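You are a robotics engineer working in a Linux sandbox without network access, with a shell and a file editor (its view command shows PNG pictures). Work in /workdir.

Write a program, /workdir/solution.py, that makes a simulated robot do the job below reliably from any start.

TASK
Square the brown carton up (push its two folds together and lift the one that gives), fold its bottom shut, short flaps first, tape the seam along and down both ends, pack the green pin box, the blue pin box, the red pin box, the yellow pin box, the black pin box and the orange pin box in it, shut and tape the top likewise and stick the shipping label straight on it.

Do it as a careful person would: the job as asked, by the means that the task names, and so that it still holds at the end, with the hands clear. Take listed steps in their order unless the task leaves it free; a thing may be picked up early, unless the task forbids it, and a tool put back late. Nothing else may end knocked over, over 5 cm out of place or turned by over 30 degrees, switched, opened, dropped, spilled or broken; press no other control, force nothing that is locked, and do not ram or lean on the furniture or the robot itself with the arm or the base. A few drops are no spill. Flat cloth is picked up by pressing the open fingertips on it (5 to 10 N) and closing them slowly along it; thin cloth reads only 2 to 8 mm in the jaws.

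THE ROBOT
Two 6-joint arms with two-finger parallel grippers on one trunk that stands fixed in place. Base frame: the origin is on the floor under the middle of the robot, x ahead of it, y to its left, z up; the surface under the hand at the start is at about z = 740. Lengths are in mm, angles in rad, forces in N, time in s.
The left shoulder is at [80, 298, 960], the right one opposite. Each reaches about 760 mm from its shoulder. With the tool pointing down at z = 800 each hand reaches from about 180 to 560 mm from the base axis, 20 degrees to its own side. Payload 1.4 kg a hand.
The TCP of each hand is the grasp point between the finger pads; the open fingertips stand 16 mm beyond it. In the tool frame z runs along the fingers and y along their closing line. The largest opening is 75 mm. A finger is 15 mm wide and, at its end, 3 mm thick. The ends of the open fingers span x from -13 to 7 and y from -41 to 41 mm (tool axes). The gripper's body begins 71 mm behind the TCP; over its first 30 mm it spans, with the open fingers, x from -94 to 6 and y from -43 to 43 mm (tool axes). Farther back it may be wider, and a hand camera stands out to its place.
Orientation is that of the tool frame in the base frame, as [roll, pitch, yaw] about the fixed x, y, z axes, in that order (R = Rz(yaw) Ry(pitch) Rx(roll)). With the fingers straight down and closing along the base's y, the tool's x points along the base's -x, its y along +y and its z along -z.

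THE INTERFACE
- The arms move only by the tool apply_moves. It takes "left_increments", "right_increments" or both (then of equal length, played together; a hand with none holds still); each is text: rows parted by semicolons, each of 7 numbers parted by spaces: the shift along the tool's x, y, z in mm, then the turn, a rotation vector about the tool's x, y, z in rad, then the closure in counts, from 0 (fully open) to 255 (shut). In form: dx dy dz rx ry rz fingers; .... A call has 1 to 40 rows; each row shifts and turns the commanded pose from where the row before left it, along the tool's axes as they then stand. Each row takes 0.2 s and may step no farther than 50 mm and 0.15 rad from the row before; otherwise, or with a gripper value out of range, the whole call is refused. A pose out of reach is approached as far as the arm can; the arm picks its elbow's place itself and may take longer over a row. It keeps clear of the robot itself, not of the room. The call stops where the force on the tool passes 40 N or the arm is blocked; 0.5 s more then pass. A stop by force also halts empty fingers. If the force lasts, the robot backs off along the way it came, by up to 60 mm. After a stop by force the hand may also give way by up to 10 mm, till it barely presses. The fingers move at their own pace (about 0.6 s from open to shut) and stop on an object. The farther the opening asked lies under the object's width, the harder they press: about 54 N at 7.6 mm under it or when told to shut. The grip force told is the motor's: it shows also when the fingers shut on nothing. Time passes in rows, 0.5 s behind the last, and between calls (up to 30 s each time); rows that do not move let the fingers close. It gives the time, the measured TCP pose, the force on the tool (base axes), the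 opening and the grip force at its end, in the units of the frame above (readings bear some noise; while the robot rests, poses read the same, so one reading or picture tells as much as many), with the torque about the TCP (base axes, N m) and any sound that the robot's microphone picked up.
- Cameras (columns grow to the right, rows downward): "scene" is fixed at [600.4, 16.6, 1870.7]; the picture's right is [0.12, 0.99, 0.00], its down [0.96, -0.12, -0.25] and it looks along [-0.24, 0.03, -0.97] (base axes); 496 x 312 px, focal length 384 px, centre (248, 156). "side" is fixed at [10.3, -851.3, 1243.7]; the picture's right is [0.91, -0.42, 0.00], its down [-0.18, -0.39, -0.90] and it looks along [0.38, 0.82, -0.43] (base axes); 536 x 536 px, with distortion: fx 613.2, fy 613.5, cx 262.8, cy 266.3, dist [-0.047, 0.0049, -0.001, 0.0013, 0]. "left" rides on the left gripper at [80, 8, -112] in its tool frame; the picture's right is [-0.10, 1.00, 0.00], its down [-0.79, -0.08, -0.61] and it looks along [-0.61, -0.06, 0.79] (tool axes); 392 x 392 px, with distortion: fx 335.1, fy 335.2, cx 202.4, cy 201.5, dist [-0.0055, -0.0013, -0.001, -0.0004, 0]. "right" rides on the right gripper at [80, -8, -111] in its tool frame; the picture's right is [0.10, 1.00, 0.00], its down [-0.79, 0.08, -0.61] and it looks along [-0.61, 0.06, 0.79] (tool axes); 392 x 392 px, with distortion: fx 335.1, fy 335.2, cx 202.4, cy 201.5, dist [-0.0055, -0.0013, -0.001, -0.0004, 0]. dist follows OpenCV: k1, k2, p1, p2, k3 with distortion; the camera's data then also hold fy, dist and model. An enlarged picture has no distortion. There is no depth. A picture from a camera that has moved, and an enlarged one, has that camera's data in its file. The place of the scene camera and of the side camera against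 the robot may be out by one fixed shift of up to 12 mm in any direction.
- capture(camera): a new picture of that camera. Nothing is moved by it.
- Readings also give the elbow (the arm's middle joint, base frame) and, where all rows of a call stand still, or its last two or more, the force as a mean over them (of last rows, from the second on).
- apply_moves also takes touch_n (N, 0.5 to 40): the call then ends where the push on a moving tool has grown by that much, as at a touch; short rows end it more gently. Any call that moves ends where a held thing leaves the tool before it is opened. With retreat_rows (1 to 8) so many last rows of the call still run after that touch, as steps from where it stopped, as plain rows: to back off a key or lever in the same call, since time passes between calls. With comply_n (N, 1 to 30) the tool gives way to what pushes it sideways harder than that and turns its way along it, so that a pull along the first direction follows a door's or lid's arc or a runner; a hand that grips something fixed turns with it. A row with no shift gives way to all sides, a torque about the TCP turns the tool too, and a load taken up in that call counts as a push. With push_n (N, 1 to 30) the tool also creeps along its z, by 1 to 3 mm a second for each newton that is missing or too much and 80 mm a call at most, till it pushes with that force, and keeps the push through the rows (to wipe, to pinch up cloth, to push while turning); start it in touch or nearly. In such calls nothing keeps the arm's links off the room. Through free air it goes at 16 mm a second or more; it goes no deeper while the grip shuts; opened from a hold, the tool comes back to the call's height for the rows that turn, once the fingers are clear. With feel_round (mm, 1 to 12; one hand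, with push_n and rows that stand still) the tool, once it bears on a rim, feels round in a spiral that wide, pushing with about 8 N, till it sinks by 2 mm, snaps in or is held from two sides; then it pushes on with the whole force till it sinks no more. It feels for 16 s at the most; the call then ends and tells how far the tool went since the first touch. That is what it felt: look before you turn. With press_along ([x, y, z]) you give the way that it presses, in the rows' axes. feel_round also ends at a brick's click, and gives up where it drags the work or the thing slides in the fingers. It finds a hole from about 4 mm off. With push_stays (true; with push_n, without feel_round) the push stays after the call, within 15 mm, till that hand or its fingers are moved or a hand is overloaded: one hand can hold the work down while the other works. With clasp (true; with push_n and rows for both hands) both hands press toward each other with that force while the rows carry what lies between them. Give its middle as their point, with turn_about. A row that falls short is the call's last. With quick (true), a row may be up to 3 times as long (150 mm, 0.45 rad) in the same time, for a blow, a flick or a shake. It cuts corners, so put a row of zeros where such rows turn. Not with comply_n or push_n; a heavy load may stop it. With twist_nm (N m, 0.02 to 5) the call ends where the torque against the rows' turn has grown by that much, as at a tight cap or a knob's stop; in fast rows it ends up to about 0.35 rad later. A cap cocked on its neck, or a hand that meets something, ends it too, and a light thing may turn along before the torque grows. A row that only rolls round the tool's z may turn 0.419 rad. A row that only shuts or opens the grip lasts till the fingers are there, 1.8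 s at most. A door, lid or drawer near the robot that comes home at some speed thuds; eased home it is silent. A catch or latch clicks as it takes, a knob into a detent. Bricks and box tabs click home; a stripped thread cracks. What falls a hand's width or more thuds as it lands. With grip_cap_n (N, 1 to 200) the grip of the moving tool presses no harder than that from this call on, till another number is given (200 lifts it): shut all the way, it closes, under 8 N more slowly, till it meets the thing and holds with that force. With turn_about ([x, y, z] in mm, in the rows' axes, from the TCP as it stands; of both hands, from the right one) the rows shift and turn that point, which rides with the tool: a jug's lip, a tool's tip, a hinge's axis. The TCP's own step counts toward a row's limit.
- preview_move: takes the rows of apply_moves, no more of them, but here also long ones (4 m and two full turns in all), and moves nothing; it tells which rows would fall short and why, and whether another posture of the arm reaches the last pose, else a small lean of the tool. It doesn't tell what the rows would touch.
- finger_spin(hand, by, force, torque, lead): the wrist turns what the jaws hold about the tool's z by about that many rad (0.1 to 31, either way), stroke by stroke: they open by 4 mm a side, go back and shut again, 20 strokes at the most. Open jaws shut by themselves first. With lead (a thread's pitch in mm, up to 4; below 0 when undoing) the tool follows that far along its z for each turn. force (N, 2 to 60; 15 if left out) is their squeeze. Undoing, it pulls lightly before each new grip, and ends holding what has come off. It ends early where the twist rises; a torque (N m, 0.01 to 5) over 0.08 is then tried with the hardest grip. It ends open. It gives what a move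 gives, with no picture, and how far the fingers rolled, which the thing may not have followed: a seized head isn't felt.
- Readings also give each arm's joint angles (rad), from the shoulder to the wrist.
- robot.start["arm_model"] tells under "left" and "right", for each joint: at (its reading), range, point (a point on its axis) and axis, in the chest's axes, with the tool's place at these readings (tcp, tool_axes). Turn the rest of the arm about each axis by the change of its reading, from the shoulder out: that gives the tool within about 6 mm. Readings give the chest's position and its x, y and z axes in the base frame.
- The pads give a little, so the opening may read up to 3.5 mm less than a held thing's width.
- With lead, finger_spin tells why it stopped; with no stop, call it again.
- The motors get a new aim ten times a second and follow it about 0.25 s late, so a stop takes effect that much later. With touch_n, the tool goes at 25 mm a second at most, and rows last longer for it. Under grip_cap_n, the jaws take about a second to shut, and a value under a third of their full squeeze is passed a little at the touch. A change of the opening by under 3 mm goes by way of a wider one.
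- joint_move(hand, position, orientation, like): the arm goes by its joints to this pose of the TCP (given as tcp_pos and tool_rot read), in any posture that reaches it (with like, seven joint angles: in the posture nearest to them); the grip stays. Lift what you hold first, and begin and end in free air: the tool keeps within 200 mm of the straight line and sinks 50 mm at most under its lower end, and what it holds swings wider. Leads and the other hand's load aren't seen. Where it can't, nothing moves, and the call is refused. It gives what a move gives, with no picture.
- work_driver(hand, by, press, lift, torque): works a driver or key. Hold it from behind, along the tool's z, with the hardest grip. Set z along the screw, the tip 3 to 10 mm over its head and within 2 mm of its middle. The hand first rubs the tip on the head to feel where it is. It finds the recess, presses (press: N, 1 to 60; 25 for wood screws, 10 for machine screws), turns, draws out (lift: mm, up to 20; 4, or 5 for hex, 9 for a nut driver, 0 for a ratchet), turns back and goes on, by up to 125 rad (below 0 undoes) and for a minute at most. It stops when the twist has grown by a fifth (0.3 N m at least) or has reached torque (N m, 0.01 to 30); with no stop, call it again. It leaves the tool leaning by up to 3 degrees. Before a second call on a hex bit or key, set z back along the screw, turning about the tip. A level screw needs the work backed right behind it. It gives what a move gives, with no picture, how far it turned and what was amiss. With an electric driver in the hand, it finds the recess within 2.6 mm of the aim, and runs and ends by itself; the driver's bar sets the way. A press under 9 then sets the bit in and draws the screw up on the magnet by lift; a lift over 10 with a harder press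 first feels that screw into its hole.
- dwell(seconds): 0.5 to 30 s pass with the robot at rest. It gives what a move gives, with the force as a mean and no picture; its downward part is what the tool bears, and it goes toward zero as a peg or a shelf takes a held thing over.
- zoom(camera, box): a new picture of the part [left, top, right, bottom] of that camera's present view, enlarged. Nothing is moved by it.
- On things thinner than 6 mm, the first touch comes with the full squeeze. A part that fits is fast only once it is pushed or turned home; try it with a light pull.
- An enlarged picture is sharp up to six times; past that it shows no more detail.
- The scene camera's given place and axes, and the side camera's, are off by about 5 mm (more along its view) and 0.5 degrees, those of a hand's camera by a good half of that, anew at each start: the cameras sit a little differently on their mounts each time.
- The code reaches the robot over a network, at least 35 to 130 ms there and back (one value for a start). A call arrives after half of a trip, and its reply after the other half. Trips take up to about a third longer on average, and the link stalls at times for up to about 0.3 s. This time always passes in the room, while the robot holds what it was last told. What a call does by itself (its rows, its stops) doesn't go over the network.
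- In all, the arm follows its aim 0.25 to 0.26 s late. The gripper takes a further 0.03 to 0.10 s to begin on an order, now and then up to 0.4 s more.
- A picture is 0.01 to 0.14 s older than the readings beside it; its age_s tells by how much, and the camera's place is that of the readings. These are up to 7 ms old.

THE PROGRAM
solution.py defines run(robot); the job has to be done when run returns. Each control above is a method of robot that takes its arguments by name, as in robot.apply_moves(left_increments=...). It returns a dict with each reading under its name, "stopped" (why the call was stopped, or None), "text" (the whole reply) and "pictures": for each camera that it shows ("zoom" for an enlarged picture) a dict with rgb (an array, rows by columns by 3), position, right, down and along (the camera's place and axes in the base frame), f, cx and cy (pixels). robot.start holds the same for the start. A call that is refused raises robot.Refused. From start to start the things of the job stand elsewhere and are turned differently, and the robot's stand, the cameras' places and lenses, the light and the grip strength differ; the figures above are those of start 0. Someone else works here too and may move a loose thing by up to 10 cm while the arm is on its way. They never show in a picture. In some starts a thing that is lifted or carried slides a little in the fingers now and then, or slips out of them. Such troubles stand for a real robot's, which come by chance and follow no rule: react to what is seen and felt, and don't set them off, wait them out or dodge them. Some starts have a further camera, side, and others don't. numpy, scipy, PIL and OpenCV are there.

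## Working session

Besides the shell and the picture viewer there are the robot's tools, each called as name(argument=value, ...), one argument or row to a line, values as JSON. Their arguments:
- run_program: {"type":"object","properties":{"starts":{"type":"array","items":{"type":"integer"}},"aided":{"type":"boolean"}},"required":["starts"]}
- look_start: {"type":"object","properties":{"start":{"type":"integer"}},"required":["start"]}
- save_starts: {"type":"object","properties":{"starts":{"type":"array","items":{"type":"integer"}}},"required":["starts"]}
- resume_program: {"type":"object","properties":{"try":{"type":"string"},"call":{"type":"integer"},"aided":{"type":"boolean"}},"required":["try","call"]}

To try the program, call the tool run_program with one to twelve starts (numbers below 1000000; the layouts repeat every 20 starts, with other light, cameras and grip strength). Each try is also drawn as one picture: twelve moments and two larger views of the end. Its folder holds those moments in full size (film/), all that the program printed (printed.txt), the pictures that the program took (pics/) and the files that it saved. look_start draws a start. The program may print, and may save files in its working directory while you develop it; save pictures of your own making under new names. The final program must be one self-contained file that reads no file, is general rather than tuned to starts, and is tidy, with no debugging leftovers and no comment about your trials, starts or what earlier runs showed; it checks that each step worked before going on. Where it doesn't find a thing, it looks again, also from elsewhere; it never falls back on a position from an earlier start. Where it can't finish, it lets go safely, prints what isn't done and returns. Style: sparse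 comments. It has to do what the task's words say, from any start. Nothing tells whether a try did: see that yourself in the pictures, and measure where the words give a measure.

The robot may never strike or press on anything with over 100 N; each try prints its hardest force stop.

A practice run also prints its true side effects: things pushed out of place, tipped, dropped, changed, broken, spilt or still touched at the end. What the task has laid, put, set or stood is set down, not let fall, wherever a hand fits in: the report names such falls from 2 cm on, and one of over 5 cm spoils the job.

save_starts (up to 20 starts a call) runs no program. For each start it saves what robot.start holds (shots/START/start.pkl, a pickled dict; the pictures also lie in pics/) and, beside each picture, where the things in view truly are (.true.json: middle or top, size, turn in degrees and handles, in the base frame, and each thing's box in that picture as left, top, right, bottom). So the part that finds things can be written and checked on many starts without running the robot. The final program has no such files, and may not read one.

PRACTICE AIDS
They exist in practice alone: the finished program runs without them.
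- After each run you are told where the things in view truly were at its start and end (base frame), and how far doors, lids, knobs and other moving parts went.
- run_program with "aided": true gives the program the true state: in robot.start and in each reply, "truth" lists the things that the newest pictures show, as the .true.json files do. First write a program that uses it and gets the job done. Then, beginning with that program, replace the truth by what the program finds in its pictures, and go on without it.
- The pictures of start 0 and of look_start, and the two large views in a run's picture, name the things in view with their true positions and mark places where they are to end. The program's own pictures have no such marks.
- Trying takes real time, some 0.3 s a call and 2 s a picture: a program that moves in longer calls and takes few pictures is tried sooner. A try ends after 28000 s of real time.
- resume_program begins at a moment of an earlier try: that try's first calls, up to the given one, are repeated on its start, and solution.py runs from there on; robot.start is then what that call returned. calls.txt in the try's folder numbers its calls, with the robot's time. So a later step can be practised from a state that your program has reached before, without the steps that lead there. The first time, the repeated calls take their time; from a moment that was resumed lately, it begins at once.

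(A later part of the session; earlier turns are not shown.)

```bash
cd /workdir && cat src/c_vision.py src/d_find.py
```

```text
TOUR = {"left": [[-0.46, 0.59, 1.19, 1.4, 0.49, 0.05], [-0.37, 0.18, 2.52, 0.48, 0.41, 0.6],
                 [0.75, -0.79, 2.22, 0.61, 1.66, 0.89], [1.2, -0.42, 2.06, 1.15, 2.12, 1.67],
                 [0.25, 0.63, 1.06, 1.31, 1.27, 0.38], [0.67, 0.41, 1.62, 1.4, 2.29, -0.65],
                 [1.19, -0.04, 2.48, 0.11, 2.64, -1.78], [0.53, 0.11, 2.42, -0.48, 2.16, -0.69]],
        "right": [[0.95, -0.19, 1.44, 1.2, 2.13, -1.61], [0.16, 0.14, 2.35, -0.5, 0.94, 0.25],
                  [0.38, 0.36, 0.99, 1.37, 1.44, 0.37], [-0.22, 0.65, 1.25, 1.33, 0.84, -0.18],
                  [0.74, -0.1, 2.52, -0.11, 1.69, 0.72], [1.1, -0.35, 2.2, 1.07, 2.2, 1.79],
                  [0.01, -0.42, 2.37, 0.17, 0.85, 1.86], [-0.03, 0.55, 1.32, 1.25, 0.51, 1.41]]}


class View:
    """A picture without distortion and the place of its camera."""

    def __init__(self, picture, T, arm=None):
        self.rgb, self.T = np.ascontiguousarray(picture["rgb"]), T
        self.f, self.centre = picture["f"], vec(picture["cx"], picture["cy"]) - 0.5
        self.side, self.links = (arm.side, arm.links) if arm else (0, None)
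        self.free, self.blurred = np.ones(self.rgb.shape[:2], np.uint8), {}

    def pixels(self, points):
        c = at(inv(self.T), points)
        return self.f * c[..., :2] / np.maximum(c[..., 2:], 1) + self.centre

    def rays(self, pixels):
        d = (np.asarray(pixels, float) - self.centre) / self.f
        return np.concatenate([d, np.ones_like(d[..., :1])], -1) @ self.T[:3, :3].T

    def on_level(self, pixels, z):
        d = self.rays(pixels)
        return self.T[:3, 3] + d * (z - self.T[2, 3]) / np.minimum(d[..., 2:], -1e-3)

    def plan(self, frame, half, step=1.0):
        """The picture laid on a frame's x-y plane (rows run along x), and where it shows anything."""
        n = np.round(np.divide(half, step)).astype(int)
        B = (inv(self.T) @ frame)[:3]
        B = np.column_stack([B[:, 1] * step, B[:, 0] * step, B[:, 3] - step * (B[:, :2] @ n)])
        H = np.array([[self.f, 0, self.centre[0]], [0, self.f, self.centre[1]], [0, 0, 1]]) @ B
        size, flags = (2 * int(n[1]) + 1, 2 * int(n[0]) + 1), cv2.WARP_INVERSE_MAP
        coarser = min(8, round(step * self.f / max(50, (inv(self.T) @ frame)[2, 3])))
        if coarser not in self.blurred:
            self.blurred[coarser] = cv2.GaussianBlur(self.rgb.astype(np.float32), (0, 0), 0.3 * coarser + 0.1)
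        rgb = self.blurred[coarser]
        ahead = B[2, 0] * np.arange(size[0]) + B[2, 1] * np.arange(size[1])[:, None] + B[2, 2] > 30
        return (cv2.warpPerspective(rgb, H, size, flags=flags | cv2.INTER_LINEAR, borderMode=cv2.BORDER_REPLICATE),
                cv2.warpPerspective(self.free, H, size, flags=flags | cv2.INTER_NEAREST) * ahead)

    def hide(self, balls):
        for c, r in zip(at(inv(self.T), balls[:, :3]), balls[:, 3]):
            if c[2] > r + 10:
                u = np.clip(self.f * c[:2] / c[2] + self.centre, -1e4, 1e4)
                cv2.circle(self.free, (int(u[0]), int(u[1])), int(1.15 * self.f * r / c[2]) + 2, 0, -1)


def features(view):
    sift = cv2.SIFT_create(700, contrastThreshold=0.02, enable_precise_upscale=True)
    keys, marks = sift.detectAndCompute(cv2.cvtColor(view.rgb, cv2.COLOR_RGB2GRAY), view.free)
    if len(keys) < 2:
        return np.zeros((0, 2)), np.zeros((0, 128))
    return (np.array([k.pt for k in keys]) - view.centre) / view.f, np.sqrt(marks / marks.sum(1, keepdims=True))


def crossing(origins, rays, index):
    """For each index, the point nearest to its rays."""
    rays = rays / np.linalg.norm(rays, axis=1, keepdims=True)
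    across = np.eye(3) - rays[:, :, None] * rays[:, None, :]
    A, b = summed(index, across), summed(index, across @ origins[..., None])
    return np.linalg.solve(A + 1e-7 * np.eye(3), b)[..., 0]


def summed(index, values):
    return np.add.reduceat(values, np.flatnonzero(np.r_[1, np.diff(index)]))


def matches(views, marks):
    """Pairs of (view, feature) that look alike."""
    pairs = []
    for i, k in itertools.combinations(range(len(views)), 2):
        if (views[i].side or views[k].side) and len(marks[i]) and len(marks[k]):
            far = 2 - 2 * marks[i] @ marks[k].T
            best, two = far.argmin(1), np.partition(far, 1, axis=1)[:, :2]
            good = np.flatnonzero((two[:, 0] < 0.55 * two[:, 1]) & (far.argmin(0)[best] == np.arange(len(best))))
            pairs += [((i, a), (k, best[a])) for a in good]
    return pairs


def joined(pairs):
    parent, tracks = {}, {}

    def root(a):
        while parent.setdefault(a, a) != a:
            a = parent[a]
        return a

    for a, b in pairs:
        parent[root(a)] = root(b)
    for a in parent:
        tracks.setdefault(root(a), []).append(a)
    return [t for t in tracks.values() if len({i for i, _ in t}) == len(t)]


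class Bundle:
    """Fits each arm's joint offsets, camera mount and base shift, and the scene camera's place, to the views."""
    SPREAD = np.r_[np.tile(np.repeat([0.01, 0.05, 0.004, 2, 4], 3), 2), [0.01] * 3, [8] * 3]

    def __init__(self, views, arms):
        self.views, self.arms = views, {arm.side: arm for arm in arms}
        self.spots, marks = zip(*map(features, views))
        self.x = np.zeros(36)
        pairs = matches(views, marks)
        pairs = [p for p, ok in zip(pairs, self.adjust(pairs, [40])[1] < 45) if ok]
        self.adjust(pairs[::1 + len(pairs) // 2500], [25, 25, 12, 12, 6, 6, 3, 3, 1.5, 1.5], True)
        tracks = joined([p for p, ok in zip(pairs, self.adjust(pairs, [1])[1] < 2.0) if ok])
        points, miss = self.adjust(tracks, [1.5, 1, 0.7, 0.5, 0.5, 0.5], True, 0.001)
        self.points = points[(miss < 1) & (np.array([len(t) for t in tracks]) > 2)]
        self.ties = sum(m < 1 and any(not views[i].side for i, _ in t) for t, m in zip(tracks, miss))

    def shift(self, side):
        """The readings are nearly true at the pose in which the arm started."""
        x, home = self.x[15 * (side > 0):], self.arms[side].home
        T, points, ways = chain(side, home + x[:6])
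        return x[12:15] + fk(side, home)[:3, 3] - T[:3, 3], -np.cross(ways, T[:3, 3] - points)

    def camera(self, view, slack=0.0):
        """Its pose, and the twist of that pose for each unknown."""
        x, twists = self.x, np.zeros((36, 6))
        if view.side:
            first = 15 * (view.side > 0)
            T, points, ways = chain(view.side, view.links + x[first:first + 6] + slack)
            shift, change = self.shift(view.side)
            twists[first:first + 6] = np.c_[ways, np.cross(points + shift, ways) + change]
            twists[first + 12:first + 15, 3:] = np.eye(3)
            own = np.c_[ways, np.cross(points + shift, ways)]
            T, first = shifted(T, shift) @ self.arms[view.side].nominal_mount, first + 6
        else:
            T, first, own = view.T, 30, np.zeros((6, 6))
        T = T @ pose(rot(x[first:first + 3]), x[first + 3:first + 6])
        ways = T[:3, :3].T
        twists[first:first + 6] = np.block([[ways, np.cross(T[:3, 3], ways)], [0 * ways, ways]])
        return T, twists, own

    def adjust(self, tracks, scales, fit=False, slack=0.0):
        """Robust Gauss-Newton steps; slack lets each view's joints stray a little."""
        seen = np.array([i for t in tracks for i, _ in t])
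        index = np.array([k for k, t in enumerate(tracks) for _ in t])
        spots = np.array([self.spots[i][a] for t in tracks for i, a in t])
        focal = np.array([v.f for v in self.views])[seen, None]
        stray = np.zeros((len(self.views), 6))
        points = None
        for scale in scales:
            poses, twists, joints = map(np.array, zip(*[self.camera(v, s * slack) for v, s in zip(self.views, stray)]))
            moves = twists * self.SPREAD[:, None]
            if slack:
                own = np.eye(len(stray))[:, :, None, None] * joints * slack
                moves = np.concatenate([moves, own.reshape(len(stray), -1, 6)], 1)
            R, origins = poses[seen, :3, :3], poses[seen, :3, 3]
            if points is None or not slack:
                points = crossing(origins, (R @ np.c_[spots, np.ones(len(spots))][..., None])[..., 0], index)
            c = ((points[index] - origins)[:, None] @ R)[:, 0]
            depth = np.maximum(c[:, 2:], 1)
            r = (c[:, :2] / depth - spots) * focal
            inside = (abs(points - [450, 0, 880]) < [420, 900, 230]).all(1)[index] & (c[:, 2] > 80)
            miss = np.where(inside, np.linalg.norm(r, axis=1), 1e3)
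            if not fit:
                break
            w = (inside / np.sqrt(scale ** 2 + miss ** 2))[:, None]
            Jp = np.concatenate([np.broadcast_to(np.eye(2), (len(c), 2, 2)), -(c[:, :2] / depth)[..., None]], 2)
            Jp = (w * focal / depth)[..., None] * Jp @ R.transpose(0, 2, 1)
            J = -np.concatenate([np.cross(points[index][:, None], Jp), Jp], 2) @ moves.transpose(0, 2, 1)[seen]
            r = (w * r)[..., None]
            Hp = np.linalg.inv(summed(index, Jp.transpose(0, 2, 1) @ Jp) + 1e-6 * np.eye(3))
            gp, W = summed(index, Jp.transpose(0, 2, 1) @ r), summed(index, J.transpose(0, 2, 1) @ Jp)
            J, WH = J.reshape(-1, J.shape[2]), W @ Hp
            prior = np.r_[self.x / self.SPREAD, stray.ravel()][:J.shape[1]]
            H = J.T @ J + np.eye(len(prior)) - np.tensordot(WH, W, ([0, 2], [0, 2]))
            step = -np.linalg.solve(H, J.T @ r.ravel() + prior - (WH @ gp).sum(0)[:, 0])
            points = points - (Hp @ (gp + (step @ W)[..., None]))[..., 0]
            self.x += step[:36] * self.SPREAD
            if slack:
                stray += step[36:].reshape(-1, 6)
        return points, np.maximum.reduceat(miss, np.flatnonzero(np.r_[1, np.diff(index)]))


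def oblong(x0, x1, y0, y1, z=0.0):
    return [(x0, x1, y0, y0, z), (x0, x1, y1, y1, z), (x0, x0, y0, y1, z), (x1, x1, y0, y1, z)]


def ring(x, y, r, z):
    h = 0.25 * r
    return [e for s in (-r, r) for e in ((x - h, x + h, y + s, y + s, z), (x + s, x + s, y - h, y + h, z))]


WOOD = vec(0.64, 0.53, 0.40)
COLOURS = {"green": (0.33, 0.52, 0.36), "blue": (0.28, 0.42, 0.65), "red": (0.68, 0.32, 0.3),
           "yellow": (0.84, 0.68, 0.26), "black": (0.25, 0.24, 0.25), "orange": (0.84, 0.46, 0.27)}
# Patterns: (x0, x1, y0, y1, brightness), or a disc where y1 is None. Edges: (x0, x1, y0, y1, z), along x or y.
BOX_PATTERN = [(-39, 39, -18, 18, 0.0), (-33, 33, -12.5, 12.5, 1.0)]
BOX_EDGES = oblong(-33, 33, -12.7, 12.7)
LABEL_PATTERN = [(-56, 56, -25, 79, 0.0), (-38, 38, -57, 57, 1.0), (-26, 26, -44, -24, 0.6)]
LABEL_EDGES = oblong(-38, 38, -57, 57)
GUN_PATTERN = [(-315, -45, 0, 115, 0.0), (-295, -165, 22, 45, 1.0), (-106.5, 58.5, 54, None, 0.3),
               (-106.5, 58.5, 37, None, 1.0)]
GUN_EDGES = [(-290, -170, b, b, 11) for b in (22.8, 43.8)] + ring(-106.5, 58.5, 37, 25) * 3 + ring(0, 0, 12, 25) * 3
FLAT_EDGES = ([(u, u, -270, -52, 12) for u in (-128, -48, 48, 128)] + [(u, u, -48, 110, 10) for u in (-124, -44, 44, 124)]
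              + [(-48, 48, 111, 111, 8), (-48, 48, -272, -272, 10)]
              + [(a, b, v, v, z) for a, b in ((-124, -50), (50, 124))
                 for v, z in ((-51, 12), (-49, 12), (-51, 12), (-49, 12), (108, 8), (-269, 10))])
LEAFLET_LEAN = rad(19)


def white_of(view):
    """The colour of white in a picture, from the wood of the table."""
    rgb, seen = view.plan(level(400, 0, TABLE), (200, 650), 8)
    pixels = rgb[seen > 0]
    warmth = np.log((pixels[:, 0] + 5) / (pixels[:, 2] + 5))
    return np.median(pixels[abs(warmth - np.percentile(warmth, 70)) < 0.1], 0) / WOOD.astype(np.float32)


def paleness(rgb):
    return rgb.min(2)


def redness(rgb):
    return np.clip((rgb[..., 0] - rgb[..., 1]) / (rgb[..., 0] + rgb[..., 1] + 0.2), 0.08, 0.4) * 2


def search(view, frame, half, feature, pattern, turns, step=2.0, count=1):
    """Places in a frame's plane where the picture is most like a pattern: (likeness, pose), best first."""
    rgb, seen = view.plan(frame, half, step)
    if seen.mean() < 0.05:
        return []
    picture = feature(rgb / white_of(view))
    picture[seen == 0] = np.median(picture[seen > 0])
    x0, x1, y0, y1, _ = pattern[0]
    middle = vec(x0 + x1, y0 + y1, 0) / 2
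    n = int(math.hypot(x1 - x0, y1 - y0) / 2 / step) + 1
    grid = np.mgrid[-n:n + 0.6:0.5, -n:n + 0.6:0.5].transpose(1, 2, 0) * step - step / 4
    best, way = np.zeros((2, *picture.shape), np.float32)
    for turn in turns:
        x, y = np.moveaxis(grid @ rz(turn)[:2, :2] + middle[:2], 2, 0)
        drawn = np.zeros((*x.shape, 2), np.float32)
        for a, b, c, d, value in pattern:
            drawn[np.hypot(x - a, y - b) < c if d is None else (x > a) & (x < b) & (y > c) & (y < d)] = value, 1
        shape, mask = cv2.split(cv2.resize(drawn, (2 * n + 1,) * 2, interpolation=cv2.INTER_AREA))
        shape, mask = shape - mask * shape.sum() / mask.sum(), mask / mask.sum()
        shape /= np.sqrt((shape ** 2).sum() * (mask > 0).sum())
        spread = cv2.filter2D(picture ** 2, -1, mask) - cv2.filter2D(picture, -1, mask) ** 2
        likeness = cv2.filter2D(picture, -1, shape) / np.sqrt(np.maximum(spread, 0) + 0.003)
        way[likeness > best] = turn
        best = np.maximum(best, likeness)
    found = []
    for _ in range(count):
        i, k = np.unravel_index(best.argmax(), best.shape)
        place = (vec(i, k) - np.array(best.shape) // 2) * step
        found.append((float(best[i, k]), frame @ level(*place, 0, float(way[i, k])) @ pose(None, -middle)))
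        cv2.circle(best, (int(k), int(i)), int(36 / step), 0, -1)
    return found


def edge_sums(view, frame, half, step):
    """Running sums of edge strength along x and along y."""
    rgb, seen = view.plan(frame, half, step)
    rgb = np.log(np.maximum(rgb, 0) + 15)
    seen = cv2.erode(seen, np.ones((5, 5), np.uint8))
    sums = []
    for axis in (0, 1):
        smooth = cv2.blur(rgb, (1, 9) if axis == 0 else (9, 1))
        slope = cv2.Sobel(smooth, -1, 1 - axis, axis, scale=0.125)
        strength = np.sqrt(cv2.transform(slope * slope, np.ones((1, 3)) / 3))
        sums.append(np.cumsum(np.where(seen > 0, strength / (strength + 0.04) - 0.2, 0), axis, np.float32))
    return sums


def fit_edges(views, edges, frame, reach, turns, step):
    """Shifts and turns a frame in its plane until the edges lie on those in the pictures: (score, pose).

    Of edges that carry the same name, the best one counts."""
    names, edges = [e[5] if len(e) > 5 else k for k, e in enumerate(edges)], np.array([e[:5] for e in edges], float)
    r = int(reach / step)
    middle = vec(edges[:, :2].min() + edges[:, :2].max(), edges[:, 2:4].min() + edges[:, 2:4].max(), 0) / 2
    cells = np.round((edges[:, :4] - middle[[0, 0, 1, 1]]) / step).astype(int)
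    n = np.array([abs(cells[:, :2]).max(), abs(cells[:, 2:]).max()]) + r + 1
    cells += np.repeat(n - r, 2)
    scores = np.zeros((len(turns), 2 * r + 1, 2 * r + 1))
    for (score, turn), view in itertools.product(zip(scores, turns), views):
        sums = {z: edge_sums(view, frame @ level(*middle[:2], z, turn), n * step, step) for z in set(edges[:, 4])}
        best = {}
        for name, z, (i0, i1, k0, k1) in zip(names, edges[:, 4], cells):
            total = sums[z][int(i0 == i1)]
            along = total[i1:, k1:][:2 * r + 1, :2 * r + 1] - total[i0:, k0:][:2 * r + 1, :2 * r + 1]
            best[name] = np.maximum(best.get(name, along), along)
        score += sum(best.values())
    scores /= len(views) * sum(dict(zip(names, cells @ [-1, 1, -1, 1])).values())
    peak = np.array(np.unravel_index(scores.argmax(), scores.shape))
    place = peak.astype(float)
    for axis, e in enumerate(np.eye(3, dtype=int)):
        if 0 < peak[axis] < scores.shape[axis] - 1:
            a, b, c = (scores[peak[0] + s].max() if axis == 0 else scores[tuple(peak + s * e)] for s in (-1, 0, 1))
            place[axis] += (a - c) / (2 * (a - 2 * b + c) - 1e-9)
    turn = np.interp(place[0], range(len(turns)), turns)
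    return scores.max(), frame @ level(*middle[:2], 0, turn) @ pose(None, np.r_[(place[1:] - r) * step, 0] - middle)


def spread_of(limit, step):
    return rad(np.arange(-limit, limit + step / 2, step))


def colour_of(view, box):
    """How far the band on a pin box's lid is from the likeliest colour, and that colour's name."""
    rgb, seen = view.plan(box, (36, 21), 1.0)
    white = np.percentile(rgb[6:-6, 4:25], 85, axis=(0, 1))
    band, ends = rgb[:, 30:].reshape(-1, 3) / white, rgb[[0, 1, -2, -1], 5:25].reshape(-1, 3) / white
    colour, rim = (np.log(np.median(a[a.min(1) <= np.percentile(a.min(1), 60)], 0) + 0.1) for a in (band, ends))
    far = {name: np.linalg.norm((colour - np.log(np.add(c, 0.1))) @ (np.eye(3) - 0.25)) for name, c in COLOURS.items()}
    name = min(far, key=far.get)
    lettering = np.diff(paleness(rgb[8:-8, 32:38] / white), axis=0).std()
    return far[name] + 0.5 * np.linalg.norm((colour - rim) @ (np.eye(3) - 0.25)) + 1 - seen.mean() - min(0.3, 4 * lettering), name


def find_boxes(view, middle, half):
    """Pin boxes in a picture, by colour: (doubt, pose of the lid's middle)."""
    found = {}
    for likeness, label in search(view, level(*middle[:2], TABLE + 30), half, paleness, BOX_PATTERN,
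                                  rad(np.arange(0, 180, 10)), step=2.5, count=9):
        if likeness > 0.5:
            score, label = fit_edges([view], BOX_EDGES, label, 3, spread_of(6, 2), 0.8)
            ways = [label @ level(0, 6.5, 0), label @ level(0, -6.5, 0, math.pi)]
            (doubt, name), box = min(((colour_of(view, box), box) for box in ways), key=lambda a: a[0][0])
            if score > 0.4 and doubt < min(0.25, found.get(name, [1])[0]):
                found[name] = doubt, box
    return found


def find_gun(view, middle, half):
    for likeness, gun in search(view, level(*middle[:2], TABLE + 50), half, redness, GUN_PATTERN,
                                spread_of(178, 4), step=4):
        if likeness > 0.6:
            return fit_edges([view], GUN_EDGES, shifted(gun, -21 * Z), 10, spread_of(4, 1), 1.0)[1]
    return None


def find_label(view, middle, half):
    for likeness, label in search(view, level(*middle[:2], TABLE + 75), half, paleness, LABEL_PATTERN,
                                  rad(np.arange(-140, -40, 5)), step=3):
        if likeness > 0.6:
            return fit_edges([view], LABEL_EDGES, label, 6, spread_of(5, 1), 0.7)[1]
    return None


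def find_flat(views, guess, reach):
    """The flat carton: the frame lies under the middle of the long wall that rests on the table."""
    edges = [(*e[:4], 11) for e in FLAT_EDGES]
    flat = fit_edges(views, edges, guess, reach, spread_of(18, 1.2), 2.5)[1]
    return fit_edges(views, FLAT_EDGES, flat, 7, spread_of(1.5, 0.5), 1.0)


def find_leaflet(points, views):
    """The middle of the leaflet's foot; x points away from the robot."""
    points = points[(points[:, 2] > TABLE + 45) & (points[:, 0] > 420) & (abs(points[:, 1]) < 350)]
    foot = points[:, 0] - (points[:, 2] - TABLE) * math.tan(LEAFLET_LEAN)
    points, foot = (a[abs(foot - np.median(foot)) < 18] for a in (points, foot))
    middle = (points[:, 1].min() + points[:, 1].max()) / 2
    slope, x = np.polyfit(points[:, 1] - middle, foot, 1)
    frame = level(x, middle, TABLE, -math.atan(slope))
    face = frame @ pose(ry(LEAFLET_LEAN - math.pi / 2))
    face = fit_edges(views, [(20, 290, y, y, 0) for y in (-210, 210)], face, 90, [0.0], 3.0)[1]
    return frame @ pose(None, (inv(frame) @ face)[1, 3] * Y)
```

```bash
cd /workdir && cat src/e_sight.py src/f_gun.py
```

```text
GUN_BALLS = np.array([[-285, 33, 0, 18], [-255, 33, 0, 18], [-225, 33, 0, 18], [-195, 33, 0, 18], [-106, 58, 0, 56],
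                      [-60, 20, 0, 30], [-150, 45, 0, 30], [-25, 10, 0, 26], [0, 0, 0, 22]], float)


GUN_PLAN = np.array([[a, 33, -5, 12] for a in range(-285, -150, 20)] + [[-106, 58, -15, 55], [-150, 45, -15, 15], [-60, 15, -15, 20],
                     [-25, 15, -15, 20], [0, 0, -15, 13]], float)


def gun_blocks(gun):
    return [block(gun, -297, -160, 21, 45, -29, 16), block(gun, -165, -50, 4, 114, -29, 29),
            block(gun, -60, 13, -13, 40, -29, 29)]


def flat_blocks(flat):
    return [block(flat, -128, 128, -272, 112, 0, 12)]


class Sight(Motion):
    def __init__(self, robot):
        super().__init__(robot)
        picture = robot.start["pictures"]["scene"]
        self.scene = View(picture, camera_pose(picture))
        self.leaflet = self.gun = self.label = self.carton = self.carried = None
        self.boxes, self.packed = {}, []

    def hand_view(self, arm, box=(0, 0, 392, 392)):
        picture = self.robot.zoom(camera=arm.name, box=[int(v) for v in box])["pictures"]["zoom"]
        view = View(picture, arm.now @ arm.mount, arm)
        half = arm.gap / 2
        for s in (-1, 1):
            finger = [[9, s * (half - 1), 19], [9, s * (half + 5), 19], [9, s * (half + 14), -20],
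                      [9, s * (half + 50), -75], [9, s * (half - 2), -75], [-16, s * (half - 2), 19],
                      [-55, s * (half - 2), -55], [-16, s * (half + 5), 19]]
            outline = cv2.convexHull(view.pixels(at(arm.now, finger)).astype(np.int32))
            cv2.fillConvexPoly(view.free, outline, 0)
        view.free[max(0, int(view.centre[1] + 0.42 * view.f)):] = 0
        view.hide(self.other(arm).balls()[4:])
        return view

    def scene_view(self, middle, reach):
        """Enlarges the scene camera's picture round a point."""
        corners = self.scene.pixels([middle + reach * rz(a)[:, 0] for a in rad(np.arange(0, 360, 45))])
        size = self.scene.rgb.shape[1::-1]
        low, high = np.clip(corners.min(0), 0, np.subtract(size, 40)), np.clip(corners.max(0) + 1, 40, size)
        picture = self.robot.zoom(camera="scene", box=[int(v) for v in (*low, *high)])["pictures"]["zoom"]
        view = View(picture, self.scene.T)
        for arm in (self.L, self.R):
            view.hide(arm.balls())
        return view

    def view_from(self, arm, target, distance, near=None):
        """Takes a picture of a place from as steeply above it as the arm can, without straying far from near."""
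        near = arm.ik(arm.aim if near is None else near)
        bearing = math.atan2(target[1] + 300 * arm.side, target[0] - 60)

        def posed(option):
            tilt, swing, roll = rad(option)
            frame = pose(rz(bearing + swing) @ ry(-tilt) @ rz(roll) @ axes(-Z, Y), target)
            return frame @ pose(None, -distance * Z) @ pose(rx(-0.22)) @ inv(arm.mount)

        def worth(option, floor):
            T = posed(option)
            cost = option[0] / 60 + 0.15 * abs(arm.ik(T) - near).max()
            return min(0.7, self.ease(arm, [T], (), (floor + cost) / 3)) * 3 - cost

        option, _ = best_of(itertools.product((10, 25, 40, 55), (0, -35, 35), (0, -45, 45, -90, 90)), worth)
        arm.fingers = 0
        self.travel({arm: posed(option)})
        return self.hand_view(arm)

    def calibrate(self):
        """Looks over the table with all three cameras, and fits the robot's model to the pictures."""
        L, R = self.L, self.R
        self.park(L, R)
        views = [self.scene_view(vec(*middle), reach) for middle, reach in
                 (((430, 310, 760), 290), ((590, 0, 860), 270), ((370, -60, 750), 300), ((400, -430, 780), 270))]
        for left, right in zip(TOUR["left"], TOUR["right"]):
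            self.travel({L: np.array(left), R: np.array(right)})
            views += [self.hand_view(L), self.hand_view(R)]
        bundle = Bundle(views, (L, R))
        if len(bundle.points) < 30:
            raise Failed("the cameras' pictures could not be matched")
        for arm, x in ((L, bundle.x), (R, bundle.x[15:])):
            arm.offset, arm.shift, arm.last = x[:6], bundle.shift(arm.side)[0], None
            arm.mount = arm.nominal_mount @ pose(rot(x[6:9]), x[9:12])
        for view in views + [self.scene]:
            view.T = bundle.camera(view)[0]
        self.survey(views, bundle.points)

    def survey(self, views, points):
        left, right = ([v for v in views if v.side == side] for side in (-1, 1))
        self.leaflet = find_leaflet(points, views[1:2])
        self.blocks["leaflet"] = [block(self.leaflet @ pose(ry(LEAFLET_LEAN)), -2, 70, -214, 214, 0, 310),
                                  block(self.leaflet, 0, 136, -214, 214, 0, 60)]
        self.blocks["wall"] = [block(self.leaflet, 130, 300, -1000, 1000, -100, 1000)]
        for view in views[:1] + left:
            if len(self.boxes) < len(COLOURS):
                for name, (_, box) in find_boxes(view, self.on_table(-130, 350), (260, 260)).items():
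                    self.set_box(name, self.boxes.get(name, box))
        gun = first(find_gun(v, self.on_table(-130, -350), (230, 200)) for v in views[3:4] + right)
        label = first(find_label(v, self.on_table(-150, -520), (230, 180)) for v in views[3:4] + right)
        if gun is None or label is None:
            raise Failed("the tape gun or the label was not found")
        self.set_gun(gun)
        self.set_label(label)
        self.carton = find_flat(views[2:3], level(*self.on_table(-190, 40), TABLE), 130)[1]
        self.blocks["carton"] = flat_blocks(self.carton)

    def on_table(self, x, y):
        """A place on the table, from the foot of the leaflet."""
        return at(self.leaflet, [x, y, 0])[:2]

    def set_box(self, name, box):
        self.boxes[name], self.blocks[name] = box, [block(box, -37.5, 37.5, -22, 22, -30, 0)]

    def set_gun(self, gun):
        self.gun, self.blocks["gun"] = gun, gun_blocks(gun)

    def set_label(self, label):
        self.label = label
        self.blocks["feeder"] = [block(label, -60, 60, -34, 86, -75, 0)]
        self.blocks["label"] = [block(label, -38, 38, -57, 57, -3, 1)]


def first(results):
    return next((r for r in results if r is not None), None)


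GUN_WEIGHT, GUN_MIDDLE, HANDLE_WIDTH = 4.8, vec(-125, 45, 0), 21.5


def gun_grasp(tilt, way):
    """The tool in the gun's frame; way is +1 with the camera toward the nose, -1 toward the handle's end."""
    return pose(axes(ry(-rad(tilt)) @ -Z, way * X), [-188 + 2 * way, 33.3, -2])


TAPING_GRASP = gun_grasp(20, 1)
PLAIN_GRASPS = [gun_grasp(tilt, -1) for tilt in (25, 15, 35)]


def outline(frame, x0, x1, y0, y1, z=15.0):
    """Points along the sides of an oblong, as balls."""
    corners = [(x0, y0), (x1, y0), (x1, y1), (x0, y1), (x0, y0)]
    points = np.vstack([np.linspace(a, b, 12) for a, b in zip(corners, corners[1:])])
    return placed(frame, np.c_[points, np.tile([z, 0], (len(points), 1))])


class Layout(Sight):
    """Chooses where on the table each step is done."""

    def inside_table(self, points):
        x, y, _ = at(inv(self.leaflet), points).T
        return min(x.min() + 335, y.min() + 575, 510 - y.max())

    def from_boxes(self, balls):
        return outside(balls, [b for name in COLOURS for b in self.blocks.get(name, [])] + [MAST])

    def squaring_spot(self, slack=0.0):
        """Where the flat carton should lie, with room for the hands at its folds."""
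        here = self.carton

        def worth(F, _):
            fold = np.vstack([outline(F, -128, 128, 60, 112), outline(F, -20, 60, 112, 135)])
            lacks = [self.from_boxes(outline(F, -128, 128, -272, 112)) - 25, self.from_boxes(fold) - 42,
                     outside(outline(F, -128, 128, -272, 112, 5), self.blocks["leaflet"]) - 8,
                     F[0, 3] - 305, (440 - F[0, 3]) / 2, self.inside_table(at(F, [[-40, -110, 0], [-40, 110, 0]]))]
            far, turn = gap_between(F, here)
            return np.minimum(lacks, 0).sum() - 0.05 * far - 10 * turn - slack * (F is not here)

        return best_of([here] + [level(here[0, 3] + x, here[1, 3] + y, TABLE, yaw_of(here) * k) for k in (1, 0.5, 0)
                                 for x in range(-40, 81, 10) for y in range(-90, 21, 10)], worth)[0]

    def plan_spots(self):
        """Where the carton is shut and taped (the gun must clear the mast), turned over, and packed."""
        foot = self.leaflet[0, 3]
        x = np.clip(380, foot - 230, foot - 139)
        y, yaw = (np.interp(x, [332, 350, 380, 420], a) for a in ([-175, -150, -105, -70], [32, 36, 44, 50]))
        self.work_spot = level(x, y, TABLE, rad(yaw))
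        x = np.clip(330, foot - 220, foot - 150)
        self.middle_spot = level(x, -40, TABLE)

        def worth(C, _):
            reach = math.hypot(C[0, 3] - 60, C[1, 3] - 300)
            return min(0, self.from_boxes(outline(C, -83, 83, -113, 113)) - 60) / 4 + min(0, 484 - reach) + 0.2 * reach

        self.packing_spot = best_of([level(x, y, TABLE, rad(40)) for y in range(-100, 1, 5)], worth)[0]

    def parking_spot(self, flat):
        """A place for the gun, out of the way and turned so that the hand can take it either way round."""
        things = self.things(("table", "gun")) + flat_blocks(flat)
        fold = [block(flat, -40, 70, -300, -270, 0, 200)]
        carton = [block(self.work_spot, -83, 83, -113, 113, 0, 200)]

        def worth(G, floor):
            balls = placed(G, GUN_PLAN)
            values = [(outside(balls, things) - 4) / 25, outside(balls, fold) / 25, outside(balls, carton) / 130,
                      (self.inside_table(at(G, [GUN_MIDDLE])) - 10) / 60]
            bonus = 0.1 * np.minimum(values, 1.5).sum()
            for grasps in ([TAPING_GRASP], PLAIN_GRASPS):
                if min(1, *values) + bonus > floor:
                    values.append(1.3 * self.grasp_for([G], grasps, floor / 1.3 - bonus)[1])
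            return min(1, *values) + bonus

        options = [level(*self.on_table(x, y), TABLE + 29, rad(yaw)) @ pose(None, -GUN_MIDDLE)
                   for x in range(-320, 70, 20) for y in range(-560, -230, 20) for yaw in range(-135, 136, 10)]
        return best_of([G for G in options if self.R.margin(G @ TAPING_GRASP) > 0.05], worth)[0]

    def grasp_for(self, places, grasps, floor=-math.inf):
        return best_of(grasps, lambda H, best: self.ease(self.R, [shifted(G @ H, h * Z) for G in places for h in (0, 80)],
                                                         ("arm", "gun", "table"), max(best, floor)))


class Gun(Layout):
    def look_for_gun(self):
        middle = at(self.gun, [-140, 45, 0])
        self.park(self.R)
        gun = find_gun(self.scene_view(middle, 280), middle, (230, 230))
        for distance in (330, 420):
            if gun is None:
                gun = find_gun(self.view_from(self.R, middle, distance), middle, (260, 260))
        need(gun is not None, "the tape gun was not found")
        self.set_gun(gun)

    def take_gun(self, grasps, bound_for=()):
        R = self.R
        self.look_for_gun()
        for _ in range(3):
            H, ease = self.grasp_for([self.gun, *bound_for], grasps)
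            T, middle = self.gun @ H, at(self.gun, [-140, 45, 0])
            R.fingers = counts(50)
            self.travel({R: shifted(T, 80 * Z)})
            self.move({R: shifted(T, 50 * Z)})
            self.settle(R)
            seen = find_gun(self.scene_view(middle, 280), middle, (230, 230))
            self.note("above", ease, seen is not None and gap_between(seen, self.gun))
            if seen is None or gap_between(seen, self.gun)[0] < 15:
                break
            self.look_for_gun()
        need(not self.move({R: T}, step=15, touch_n=18), "the hand met something over the tape gun")
        self.settle(R, tries=2)
        self.grip(R, 0, grip_cap_n=200)
        need(self.holds(R, HANDLE_WIDTH), "the tape gun's handle was missed")
        self.grasp, R.held = H, placed(inv(H), GUN_BALLS)
        R.loads["weight"] = GUN_WEIGHT * Z, at(inv(H), GUN_MIDDLE)
        del self.blocks["gun"]
        self.move({R: shifted(T, 70 * Z)}, step=15)
        need(self.holds(R, HANDLE_WIDTH), "the tape gun slipped from the fingers")

    def lay_gun(self, G):
        R, T = self.R, G @ self.grasp
        self.travel({R: shifted(T, 70 * Z)})
        self.move({R: shifted(T, 25 * Z)})
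        self.settle(R)
        self.move({R: T}, step=8)
        R.loads, R.held = {}, None
        self.move({R: T}, rest=2)
        self.set_gun(G)
        self.grip(R, 50)
        self.move({R: shifted(T, 80 * Z)})

    def put_gun_down(self):
        """Lays the gun on its spot if it is still in the hand."""
        R = self.R
        for _ in range(3):
            if "gun" not in self.blocks and self.holds(R, HANDLE_WIDTH):
                succeeds(self.lay_gun, self.gun_spot)
        if "gun" not in self.blocks:
            self.set_gun(level(*at(R.now @ inv(self.grasp), GUN_MIDDLE)[:2], TABLE + 29) @ pose(None, -GUN_MIDDLE))
            super().withdraw(R)

    def withdraw(self, *arms):
        R = self.R
        if R in arms and "gun" not in self.blocks:
            R.push()
            R.last = None
            succeeds(self.move, {R: shifted(R.now, 50 * Z)})
            self.put_gun_down()
        super().withdraw(*arms)

    def move_gun(self, G):
        def step(_):
            self.take_gun(PLAIN_GRASPS, [G])
            self.lay_gun(G)
            self.look_for_gun()
            far, turn = gap_between(self.gun @ pose(None, GUN_MIDDLE), G @ pose(None, GUN_MIDDLE))
            self.note("gun", far, deg(turn))
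            need(far < 20 and turn < 0.2, "the tape gun does not lie where it should")

        self.persist(step, 4)

    def park_gun(self):
        self.gun_home = self.gun
        self.plan_spots()
        self.gun_spot = self.parking_spot(self.squaring_spot(6))
        self.move_gun(self.gun_spot)
```

```bash
cd /workdir && sed -n 1,300p src/g_carton.py
```

```text
# Heights over the table: the long flaps' hinge when the carton stands on its open flaps, and when upright.
HINGE_INVERTED, HINGE_UPRIGHT = 177.0, 99.0


def rim_edges(z):
    return oblong(-82, 82, -112, 112, z)


def tube_edges(angle):
    """The opened carton on its long wall, the short walls at this angle."""
    v, z = -160 * math.cos(rad(angle)), 160 * math.sin(rad(angle)) + 8
    return (oblong(-128, 128, v - 111, v + 111, z) + [(u, u, v - 110, v + 110, z) for u in (-48, 48)]
            + [(-128, 128, 112, 112, 5)] * (angle < 70))


def ajar_edges(hinge):
    """The long flaps lean in by any angle."""
    return rim_edges(hinge) + [(u, u, -110, 110, hinge + 80 * math.cos(a), name) for a in rad(np.arange(0, 60, 3))
                               for name, u in (("far", 82 - 80 * math.sin(a)), ("near", 80 * math.sin(a) - 82))]


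SQUARED = tube_edges(80)
INVERTED_OPEN, INVERTED_SHUT = rim_edges(256), rim_edges(HINGE_INVERTED + 3)
CREASED = [(u, u, -110, 110, 256) for u in (-82, 82)] + [(-80, 80, v, v, 176) for v in (-112, -31, 31, 112)]
ON_ITS_SIDE = oblong(-118, 61, -112, 112, 165) + [(-38, -38, -110, 110, 165)]
UPRIGHT_OPEN, UPRIGHT_SHUT = rim_edges(179), rim_edges(HINGE_UPRIGHT + 3)


class Carton(Gun):
    """self.carton lies on the table under the carton's middle, y along its length."""

    def set_carton(self, C, edges):
        e = np.array([edge[:5] for edge in edges])
        self.carton = C
        self.blocks["carton"] = [block(C, e[:, 0].min(), e[:, 1].max(), e[:, 2].min(), e[:, 3].max(), 0, e[:, 4].max())]

    def locate(self, *shapes, busy=None):
        """Finds the carton from the edges of its top, first near where it should be; returns the shape that fits best."""
        self.set_carton(self.carton, shapes[0])
        self.park(*(arm for arm in (self.L, self.R) if arm is not busy))
        middle = at(self.carton, 150 * Z)
        for reach, turn, eye in ((36, 9, None), (120, 36, None), (120, 36, self.R), (120, 36, self.L))[:2 if busy else 4]:
            view = self.view_from(eye, middle, 330) if eye else self.scene_view(middle, 220 + reach)
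            rough = [fit_edges([view], e, self.carton, reach, spread_of(turn, 1.5), 2 + reach / 120)[1] for e in shapes]
            fits = [fit_edges([view], e, C, 5, spread_of(1.5, 0.5), 1.0) for e, C in zip(shapes, rough)]
            k = int(np.argmax([score for score, _ in fits]))
            self.note("locate", k, [f[0] for f in fits], fits[k][1], view, shapes[k])
            if fits[k][0] > (0.2 if busy else 0.27):
                self.set_carton(fits[k][1], shapes[k])
                if eye:
                    self.park(eye)
                return shapes[k]
        raise Failed("the carton was not found as it should stand")

    def look_for_flat(self, reach):
        self.park(self.L, self.R)
        score, self.carton = find_flat([self.scene_view(at(self.carton, [0, -80, 0]), 270 + reach / 2)], self.carton, reach)
        self.note("flat", score, self.carton)
        self.blocks["carton"] = flat_blocks(self.carton)

    def slide_flat(self):
        """Draws the flat carton, with two fingertips pressed on it, to where both folds are free."""
        for slack in (6, 12, 20):
            self.look_for_flat(110)
            here, there = self.carton, self.squaring_spot(slack)
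            if there is here:
                return

            def pressing(option, F, z=9.0):
                return F @ tip([option[1], -80, z], option[2] * X - Z, -X)

            option, _ = best_of(itertools.product((self.R, self.L), (0, 35), (0.2, 0.5, 0.8)), lambda o, floor: self.ease(
                o[0], [pressing(o, F, z) for F in (here, there) for z in (35, 70)], ("arm",), floor))
            arm = option[0]
            arm.fingers = 0
            self.travel({arm: pressing(option, here, 70)})
            self.move({arm: pressing(option, here, 25)})
            self.settle(arm)
            arm.push(-6 * Z)
            self.move({arm: pressing(option, here)}, step=6, rest=1)
            arm.push(3 * unit(there[:3, 3] - here[:3, 3] + 1e-3 * X) - 6 * Z)
            self.move({arm: pressing(option, there)}, step=6, turn=0.03, rest=2)
            arm.push()
            self.move({arm: [pressing(option, there, z) for z in (9, 70)]}, step=20)
            self.carton = there
        self.look_for_flat(60)

    def square(self):
        angles = (80, 62, 54, 46, 38, 30, 22)
        tubes = [tube_edges(a) for a in angles]
        self.angle = 0

        def step(attempt):
            if self.angle:
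                self.angle = angles[tubes.index(self.locate(*tubes))]
                self.to_left_fold()
            else:
                self.slide_flat()
                self.open_flat(*((38, 27), (44, 29), (33, 29), (38, 31))[attempt % 4])
            self.break_in()
            self.locate(SQUARED)

        self.persist(step, 7)

    def to_left_fold(self):
        L = self.L
        L.fingers = 255
        self.travel({L: self.at_left_fold(135, 70)})
        self.move({L: self.at_left_fold(126, 18)})
        self.settle(L)
        self.move({L: [self.at_left_fold(v, self.low) for v in (124, 114)]}, step=5)

    def at_left_fold(self, v, z, tilt=38):
        return self.carton @ tip([20, v, z], vec(0.1, -math.tan(rad(tilt)), -1), -X)

    def open_flat(self, tilt, force):
        """Pushes the folds together and lifts the right one; the left hand stays at its fold."""
        L, R, F = self.L, self.R, self.carton
        v = F[:3, 1]

        def left(y, z):
            return self.at_left_fold(y, z, tilt)

        def right(y, z):
            return F @ tip([15, y, z], vec(0.3, -0.05, -1), -X)

        def arc(angle):
            a = rad(angle)
            return right(-110 - 162 * math.cos(a) - 3 * math.sin(a), max(160 * math.sin(a) - 8, 0))

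        def squeeze(f, angle=0.0):
            a = rad(0.42 * angle)
            L.push(-v * f * math.cos(a))
            R.push(f * (v * math.cos(a) - Z * math.sin(a)), vec(0, 0, 10))

        L.fingers = R.fingers = 255
        self.travel({L: left(126, 70), R: right(-286, 70)})
        self.move({L: left(126, 18), R: right(-286, 18)})
        self.settle(L, R)
        self.move({L: left(126, -3), R: right(-286, -3)}, step=5, rest=2)
        self.low, lift = L.where(F)[2] - 3, R.where(F)[2] + 3
        self.move({L: [left(y, self.low + 3.5) for y in (125, 103)], R: [right(y, lift) for y in (-285, -264)]}, step=5, rest=1)
        ends = L.where(F)[1], R.where(F)[1]
        self.note("met", L.where(F), R.where(F), L.force, R.force)
        need(abs(ends[0] - ends[1] - 381) < 8, "the fingers are not at the carton's folds")
        F = self.carton = shifted(F, (np.mean(ends) + 81) * v)
        for f in (8, 16, force):
            squeeze(f)
            self.move({L: left(112, self.low), R: right(-272, lift)}, step=3, rest=3)
            span = np.linalg.norm(L.where(F) - R.where(F))
            need(span > 368, "a finger slipped over the carton's fold")
        self.note("squeezed", self.low, lift, L.where(F), R.where(F), L.force, R.force)
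        self.move({R: [right(-270, lift + 30), right(-263, lift + 55)]}, step=3.5, rest=2)
        self.note("lifted", span - np.linalg.norm(L.where(F) - R.where(F)), L.where(F), R.where(F), L.force, R.force)
        if not self.gave_way(span):
            L.push()
            R.push()
            self.move({L: left(114, self.low), R: right(-274, lift + 8)}, step=8)
            self.move({L: left(128, 8), R: right(-288, lift + 8)})
            raise Failed("the flat carton did not open")
        self.angle = 30
        for angle, f in ((27, 15), (33, 10), (45, 5), (60, 4), (75, 4), (95, 4)):
            squeeze(f, angle)
            self.move({L: L.aim, R: arc(angle)}, step=9)
        self.note("upright", L.where(F), R.where(F))
        shift = L.where(F)[1] - 110
        L.push()
        R.push()
        self.move({L: left(113 + shift, self.low), R: [arc(a) for a in range(90, 19, -10)]}, step=15)
        self.move({R: shifted(R.aim, 25 * (Z - v))})
        self.set_carton(shifted(F, (shift - 2) * v), tube_edges(30))

    def gave_way(self, span):
        return span - np.linalg.norm(self.L.where(self.carton) - self.R.where(self.carton)) > 3.5

    def break_in(self):
        """Takes the raised fold between the right fingers and bends the creases well past square."""
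        L, R, F = self.L, self.R, self.carton
        v, corner, inner = F[:3, 1], vec(0, -22, 2), vec(0, 22, 14)

        def arc(angle, tilt, up=0.0, out=0.0):
            a = rad(angle)
            place = [15, -111 - 160 * math.cos(a) - 3 * math.sin(a) - out, 160 * math.sin(a) + 6 + up]
            return F @ pose(axes(vec(0.2, math.tan(rad(tilt)), -1), -X), place) @ pose(None, -corner)

        R.fingers = counts(44)
        self.travel({R: arc(self.angle, 30, 45, 25)})
        self.settle(R, tolerance=3, tries=1)
        self.move({R: arc(self.angle, 30, 4, 12)}, step=15)
        for angle in np.linspace(self.angle, 80, 5):
            a, f = rad(0.42 * angle), np.interp(angle, [30, 80], [6, 2])
            L.push(-v * f * math.cos(a))
            R.push(f * (v * math.cos(a) - Z * math.sin(a)), corner)
            self.move({L: self.at_left_fold(112, self.low), R: arc(angle, 30)}, step=8)
        L.push()
        R.push(v - 8 * Z, inner)
        self.move({L: self.at_left_fold(114, self.low), R: arc(86, 22)}, step=4, rest=2)
        self.note("top", L.where(F), R.where(F, corner), R.force)
        self.move({L: [self.at_left_fold(130, 20), self.at_left_fold(175, 90), self.at_left_fold(310, 200, 20)]}, step=25)
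        for angle, down in ((100, 8), (115, 6), (130, 3), (140, 1)):
            R.push(v * (angle < 120) - down * Z, inner)
            self.move({R: [arc(angle - less, 22) for less in (10, 5, 0)]}, step=11, rest=2 * (angle == 140))
            self.note("past", angle, R.where(F, corner) - at(inv(F) @ R.aim, corner), R.force)
        bottomed = R.where(F, corner)[2] - at(inv(F) @ R.aim, corner)[2] > 4
        R.push()
        self.move({R: [arc(a, 26, 4) for a in range(140, 69, -10)]}, step=15, rest=1)
        self.move({R: shifted(R.aim, 50 * Z - 40 * v)})
        self.carton = shifted(F, 12 * v)
        need(bottomed, "the carton's fold slipped from the fingers")

    def carry(self, path, rigid, force=6.0, skew=0.0):
        """Clasps the end walls between the shut fingertips, at the first frame of a path, and follows the path.

        Unless rigid, the hands may roll on their tips on the way."""
        arms, shares = (self.L, self.R), np.linspace(0, 1, len(path))

        def hand(arm, option, M, out=0.0, up=0.0):
            lean, pitch, roll = rad(option)
            R = ry(-pitch) @ axes(arm.side * Y * math.cos(lean) - Z * math.sin(lean), -X) @ rz(roll)
            return shifted(M @ tip([0, -arm.side * (113 + out), arm.side * skew], R[:, 2], R[:, 0]), up * Z)

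        def choose(arm, ends, frames, near):
            def worth(option, floor):
                poses = [hand(arm, option, M, *away) for M in ends for away in ((22,), (36, 30))]
                cost = abs(np.subtract(option, near)) @ [0.005, 0 if rigid else 0.003, 0.005]
                return self.ease(arm, poses + [hand(arm, option, M) for M in frames], ("arm", "carton"), floor + cost) - cost

            leans, rolls = ((35, 27, 45, 55), (0,)) if rigid else ((68, 60, 50), (0, -25, 25))
            option, ease = best_of(itertools.product(leans, range(-20, 91, 5), rolls), worth)
            self.note("clasp", option, ease)
            return np.array(option)

        if rigid:
            first = last = {arm: choose(arm, [path[0], path[-1]], path, (35, 0, 0)) for arm in arms}
        else:
            first = {arm: choose(arm, path[:1], path[:1], (60, 35, 0)) for arm in arms}
            last = {arm: choose(arm, path[-1:], path[-1:], first[arm]) for arm in arms}

        def hands(k, *away):
            return {arm: hand(arm, first[arm] + shares[k] * (last[arm] - first[arm]), path[k], *away) for arm in arms}

        def press(k, f):
            for arm in arms:
                arm.push(path[k][:3, 1] * arm.side * f + 0.6 * Z * (rigid and f > 0))

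        self.L.fingers = self.R.fingers = 255
        self.travel(hands(0, 36, 30))
        self.move(hands(0, 22))
        self.settle(*arms)
        press(0, force)
        self.move(hands(0), step=5, rest=2)
        self.note("clasped", *(arm.where(path[0]) for arm in arms))
        if not self.clasping(path[0]):
            press(0, 0)
            self.move(hands(0, 22), step=7)
            raise Failed("the hands did not meet the carton's ends")
        for k in range(1, len(path)):
            press(k, force)
            self.move(hands(k), step=14, turn=0.09, rest=2 * (k == len(path) - 1))
        self.note("carried", *(arm.where(path[-1]) for arm in arms))
        press(-1, 0)
        self.move(hands(-1, 22), step=7)
        self.move(hands(-1, 36, 30))

    def clasping(self, M):
        left, right = self.L.where(M)[1], self.R.where(M)[1]
        return abs(left - right - 227) < 13 and abs(left + right) < 24

    def slide_to(self, goal, height):
        self.carry([blend(self.carton, goal, s) @ pose(None, [-15, 0, height]) for s in np.linspace(0, 1, 5)], False)
        self.carton = goal

    def turn_over(self, held_at, clear, rests_at, skew=0.0):
        """A quarter turn about the length; the end that faced the robot comes on top. Heights are of the clasp."""
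        start, spot = self.carton @ pose(None, held_at), self.middle_spot
        up = level(min(spot[0, 3], 340), spot[1, 3], TABLE + clear)
        end = shifted(spot, rests_at * Z) @ pose(ry(math.pi / 2))
        path = [start, shifted(start, 30 * Z), up] + [up @ pose(ry(rad(a))) for a in (30, 60, 90)]
        self.carry(path + [shifted(end, 18 * Z), end], True, skew=skew)
        self.carton = spot

    def draw_to(self, goal, shape):
        """Slides the open carton over the table by one of its long flaps."""
        def step(attempt):
            self.locate(shape)
            for k in range(3):
                far, turn = gap_between(self.carton, goal)
                if far < 7 + 3 * k and turn < rad(3 + k):
                    return
                self.draw(goal, shape[0][4])
                self.locate(shape)

        self.persist(step)

    def draw(self, goal, rim):
        L = self.L
        path = [blend(self.carton, goal, s) for s in np.linspace(0, 1, 5)]
```

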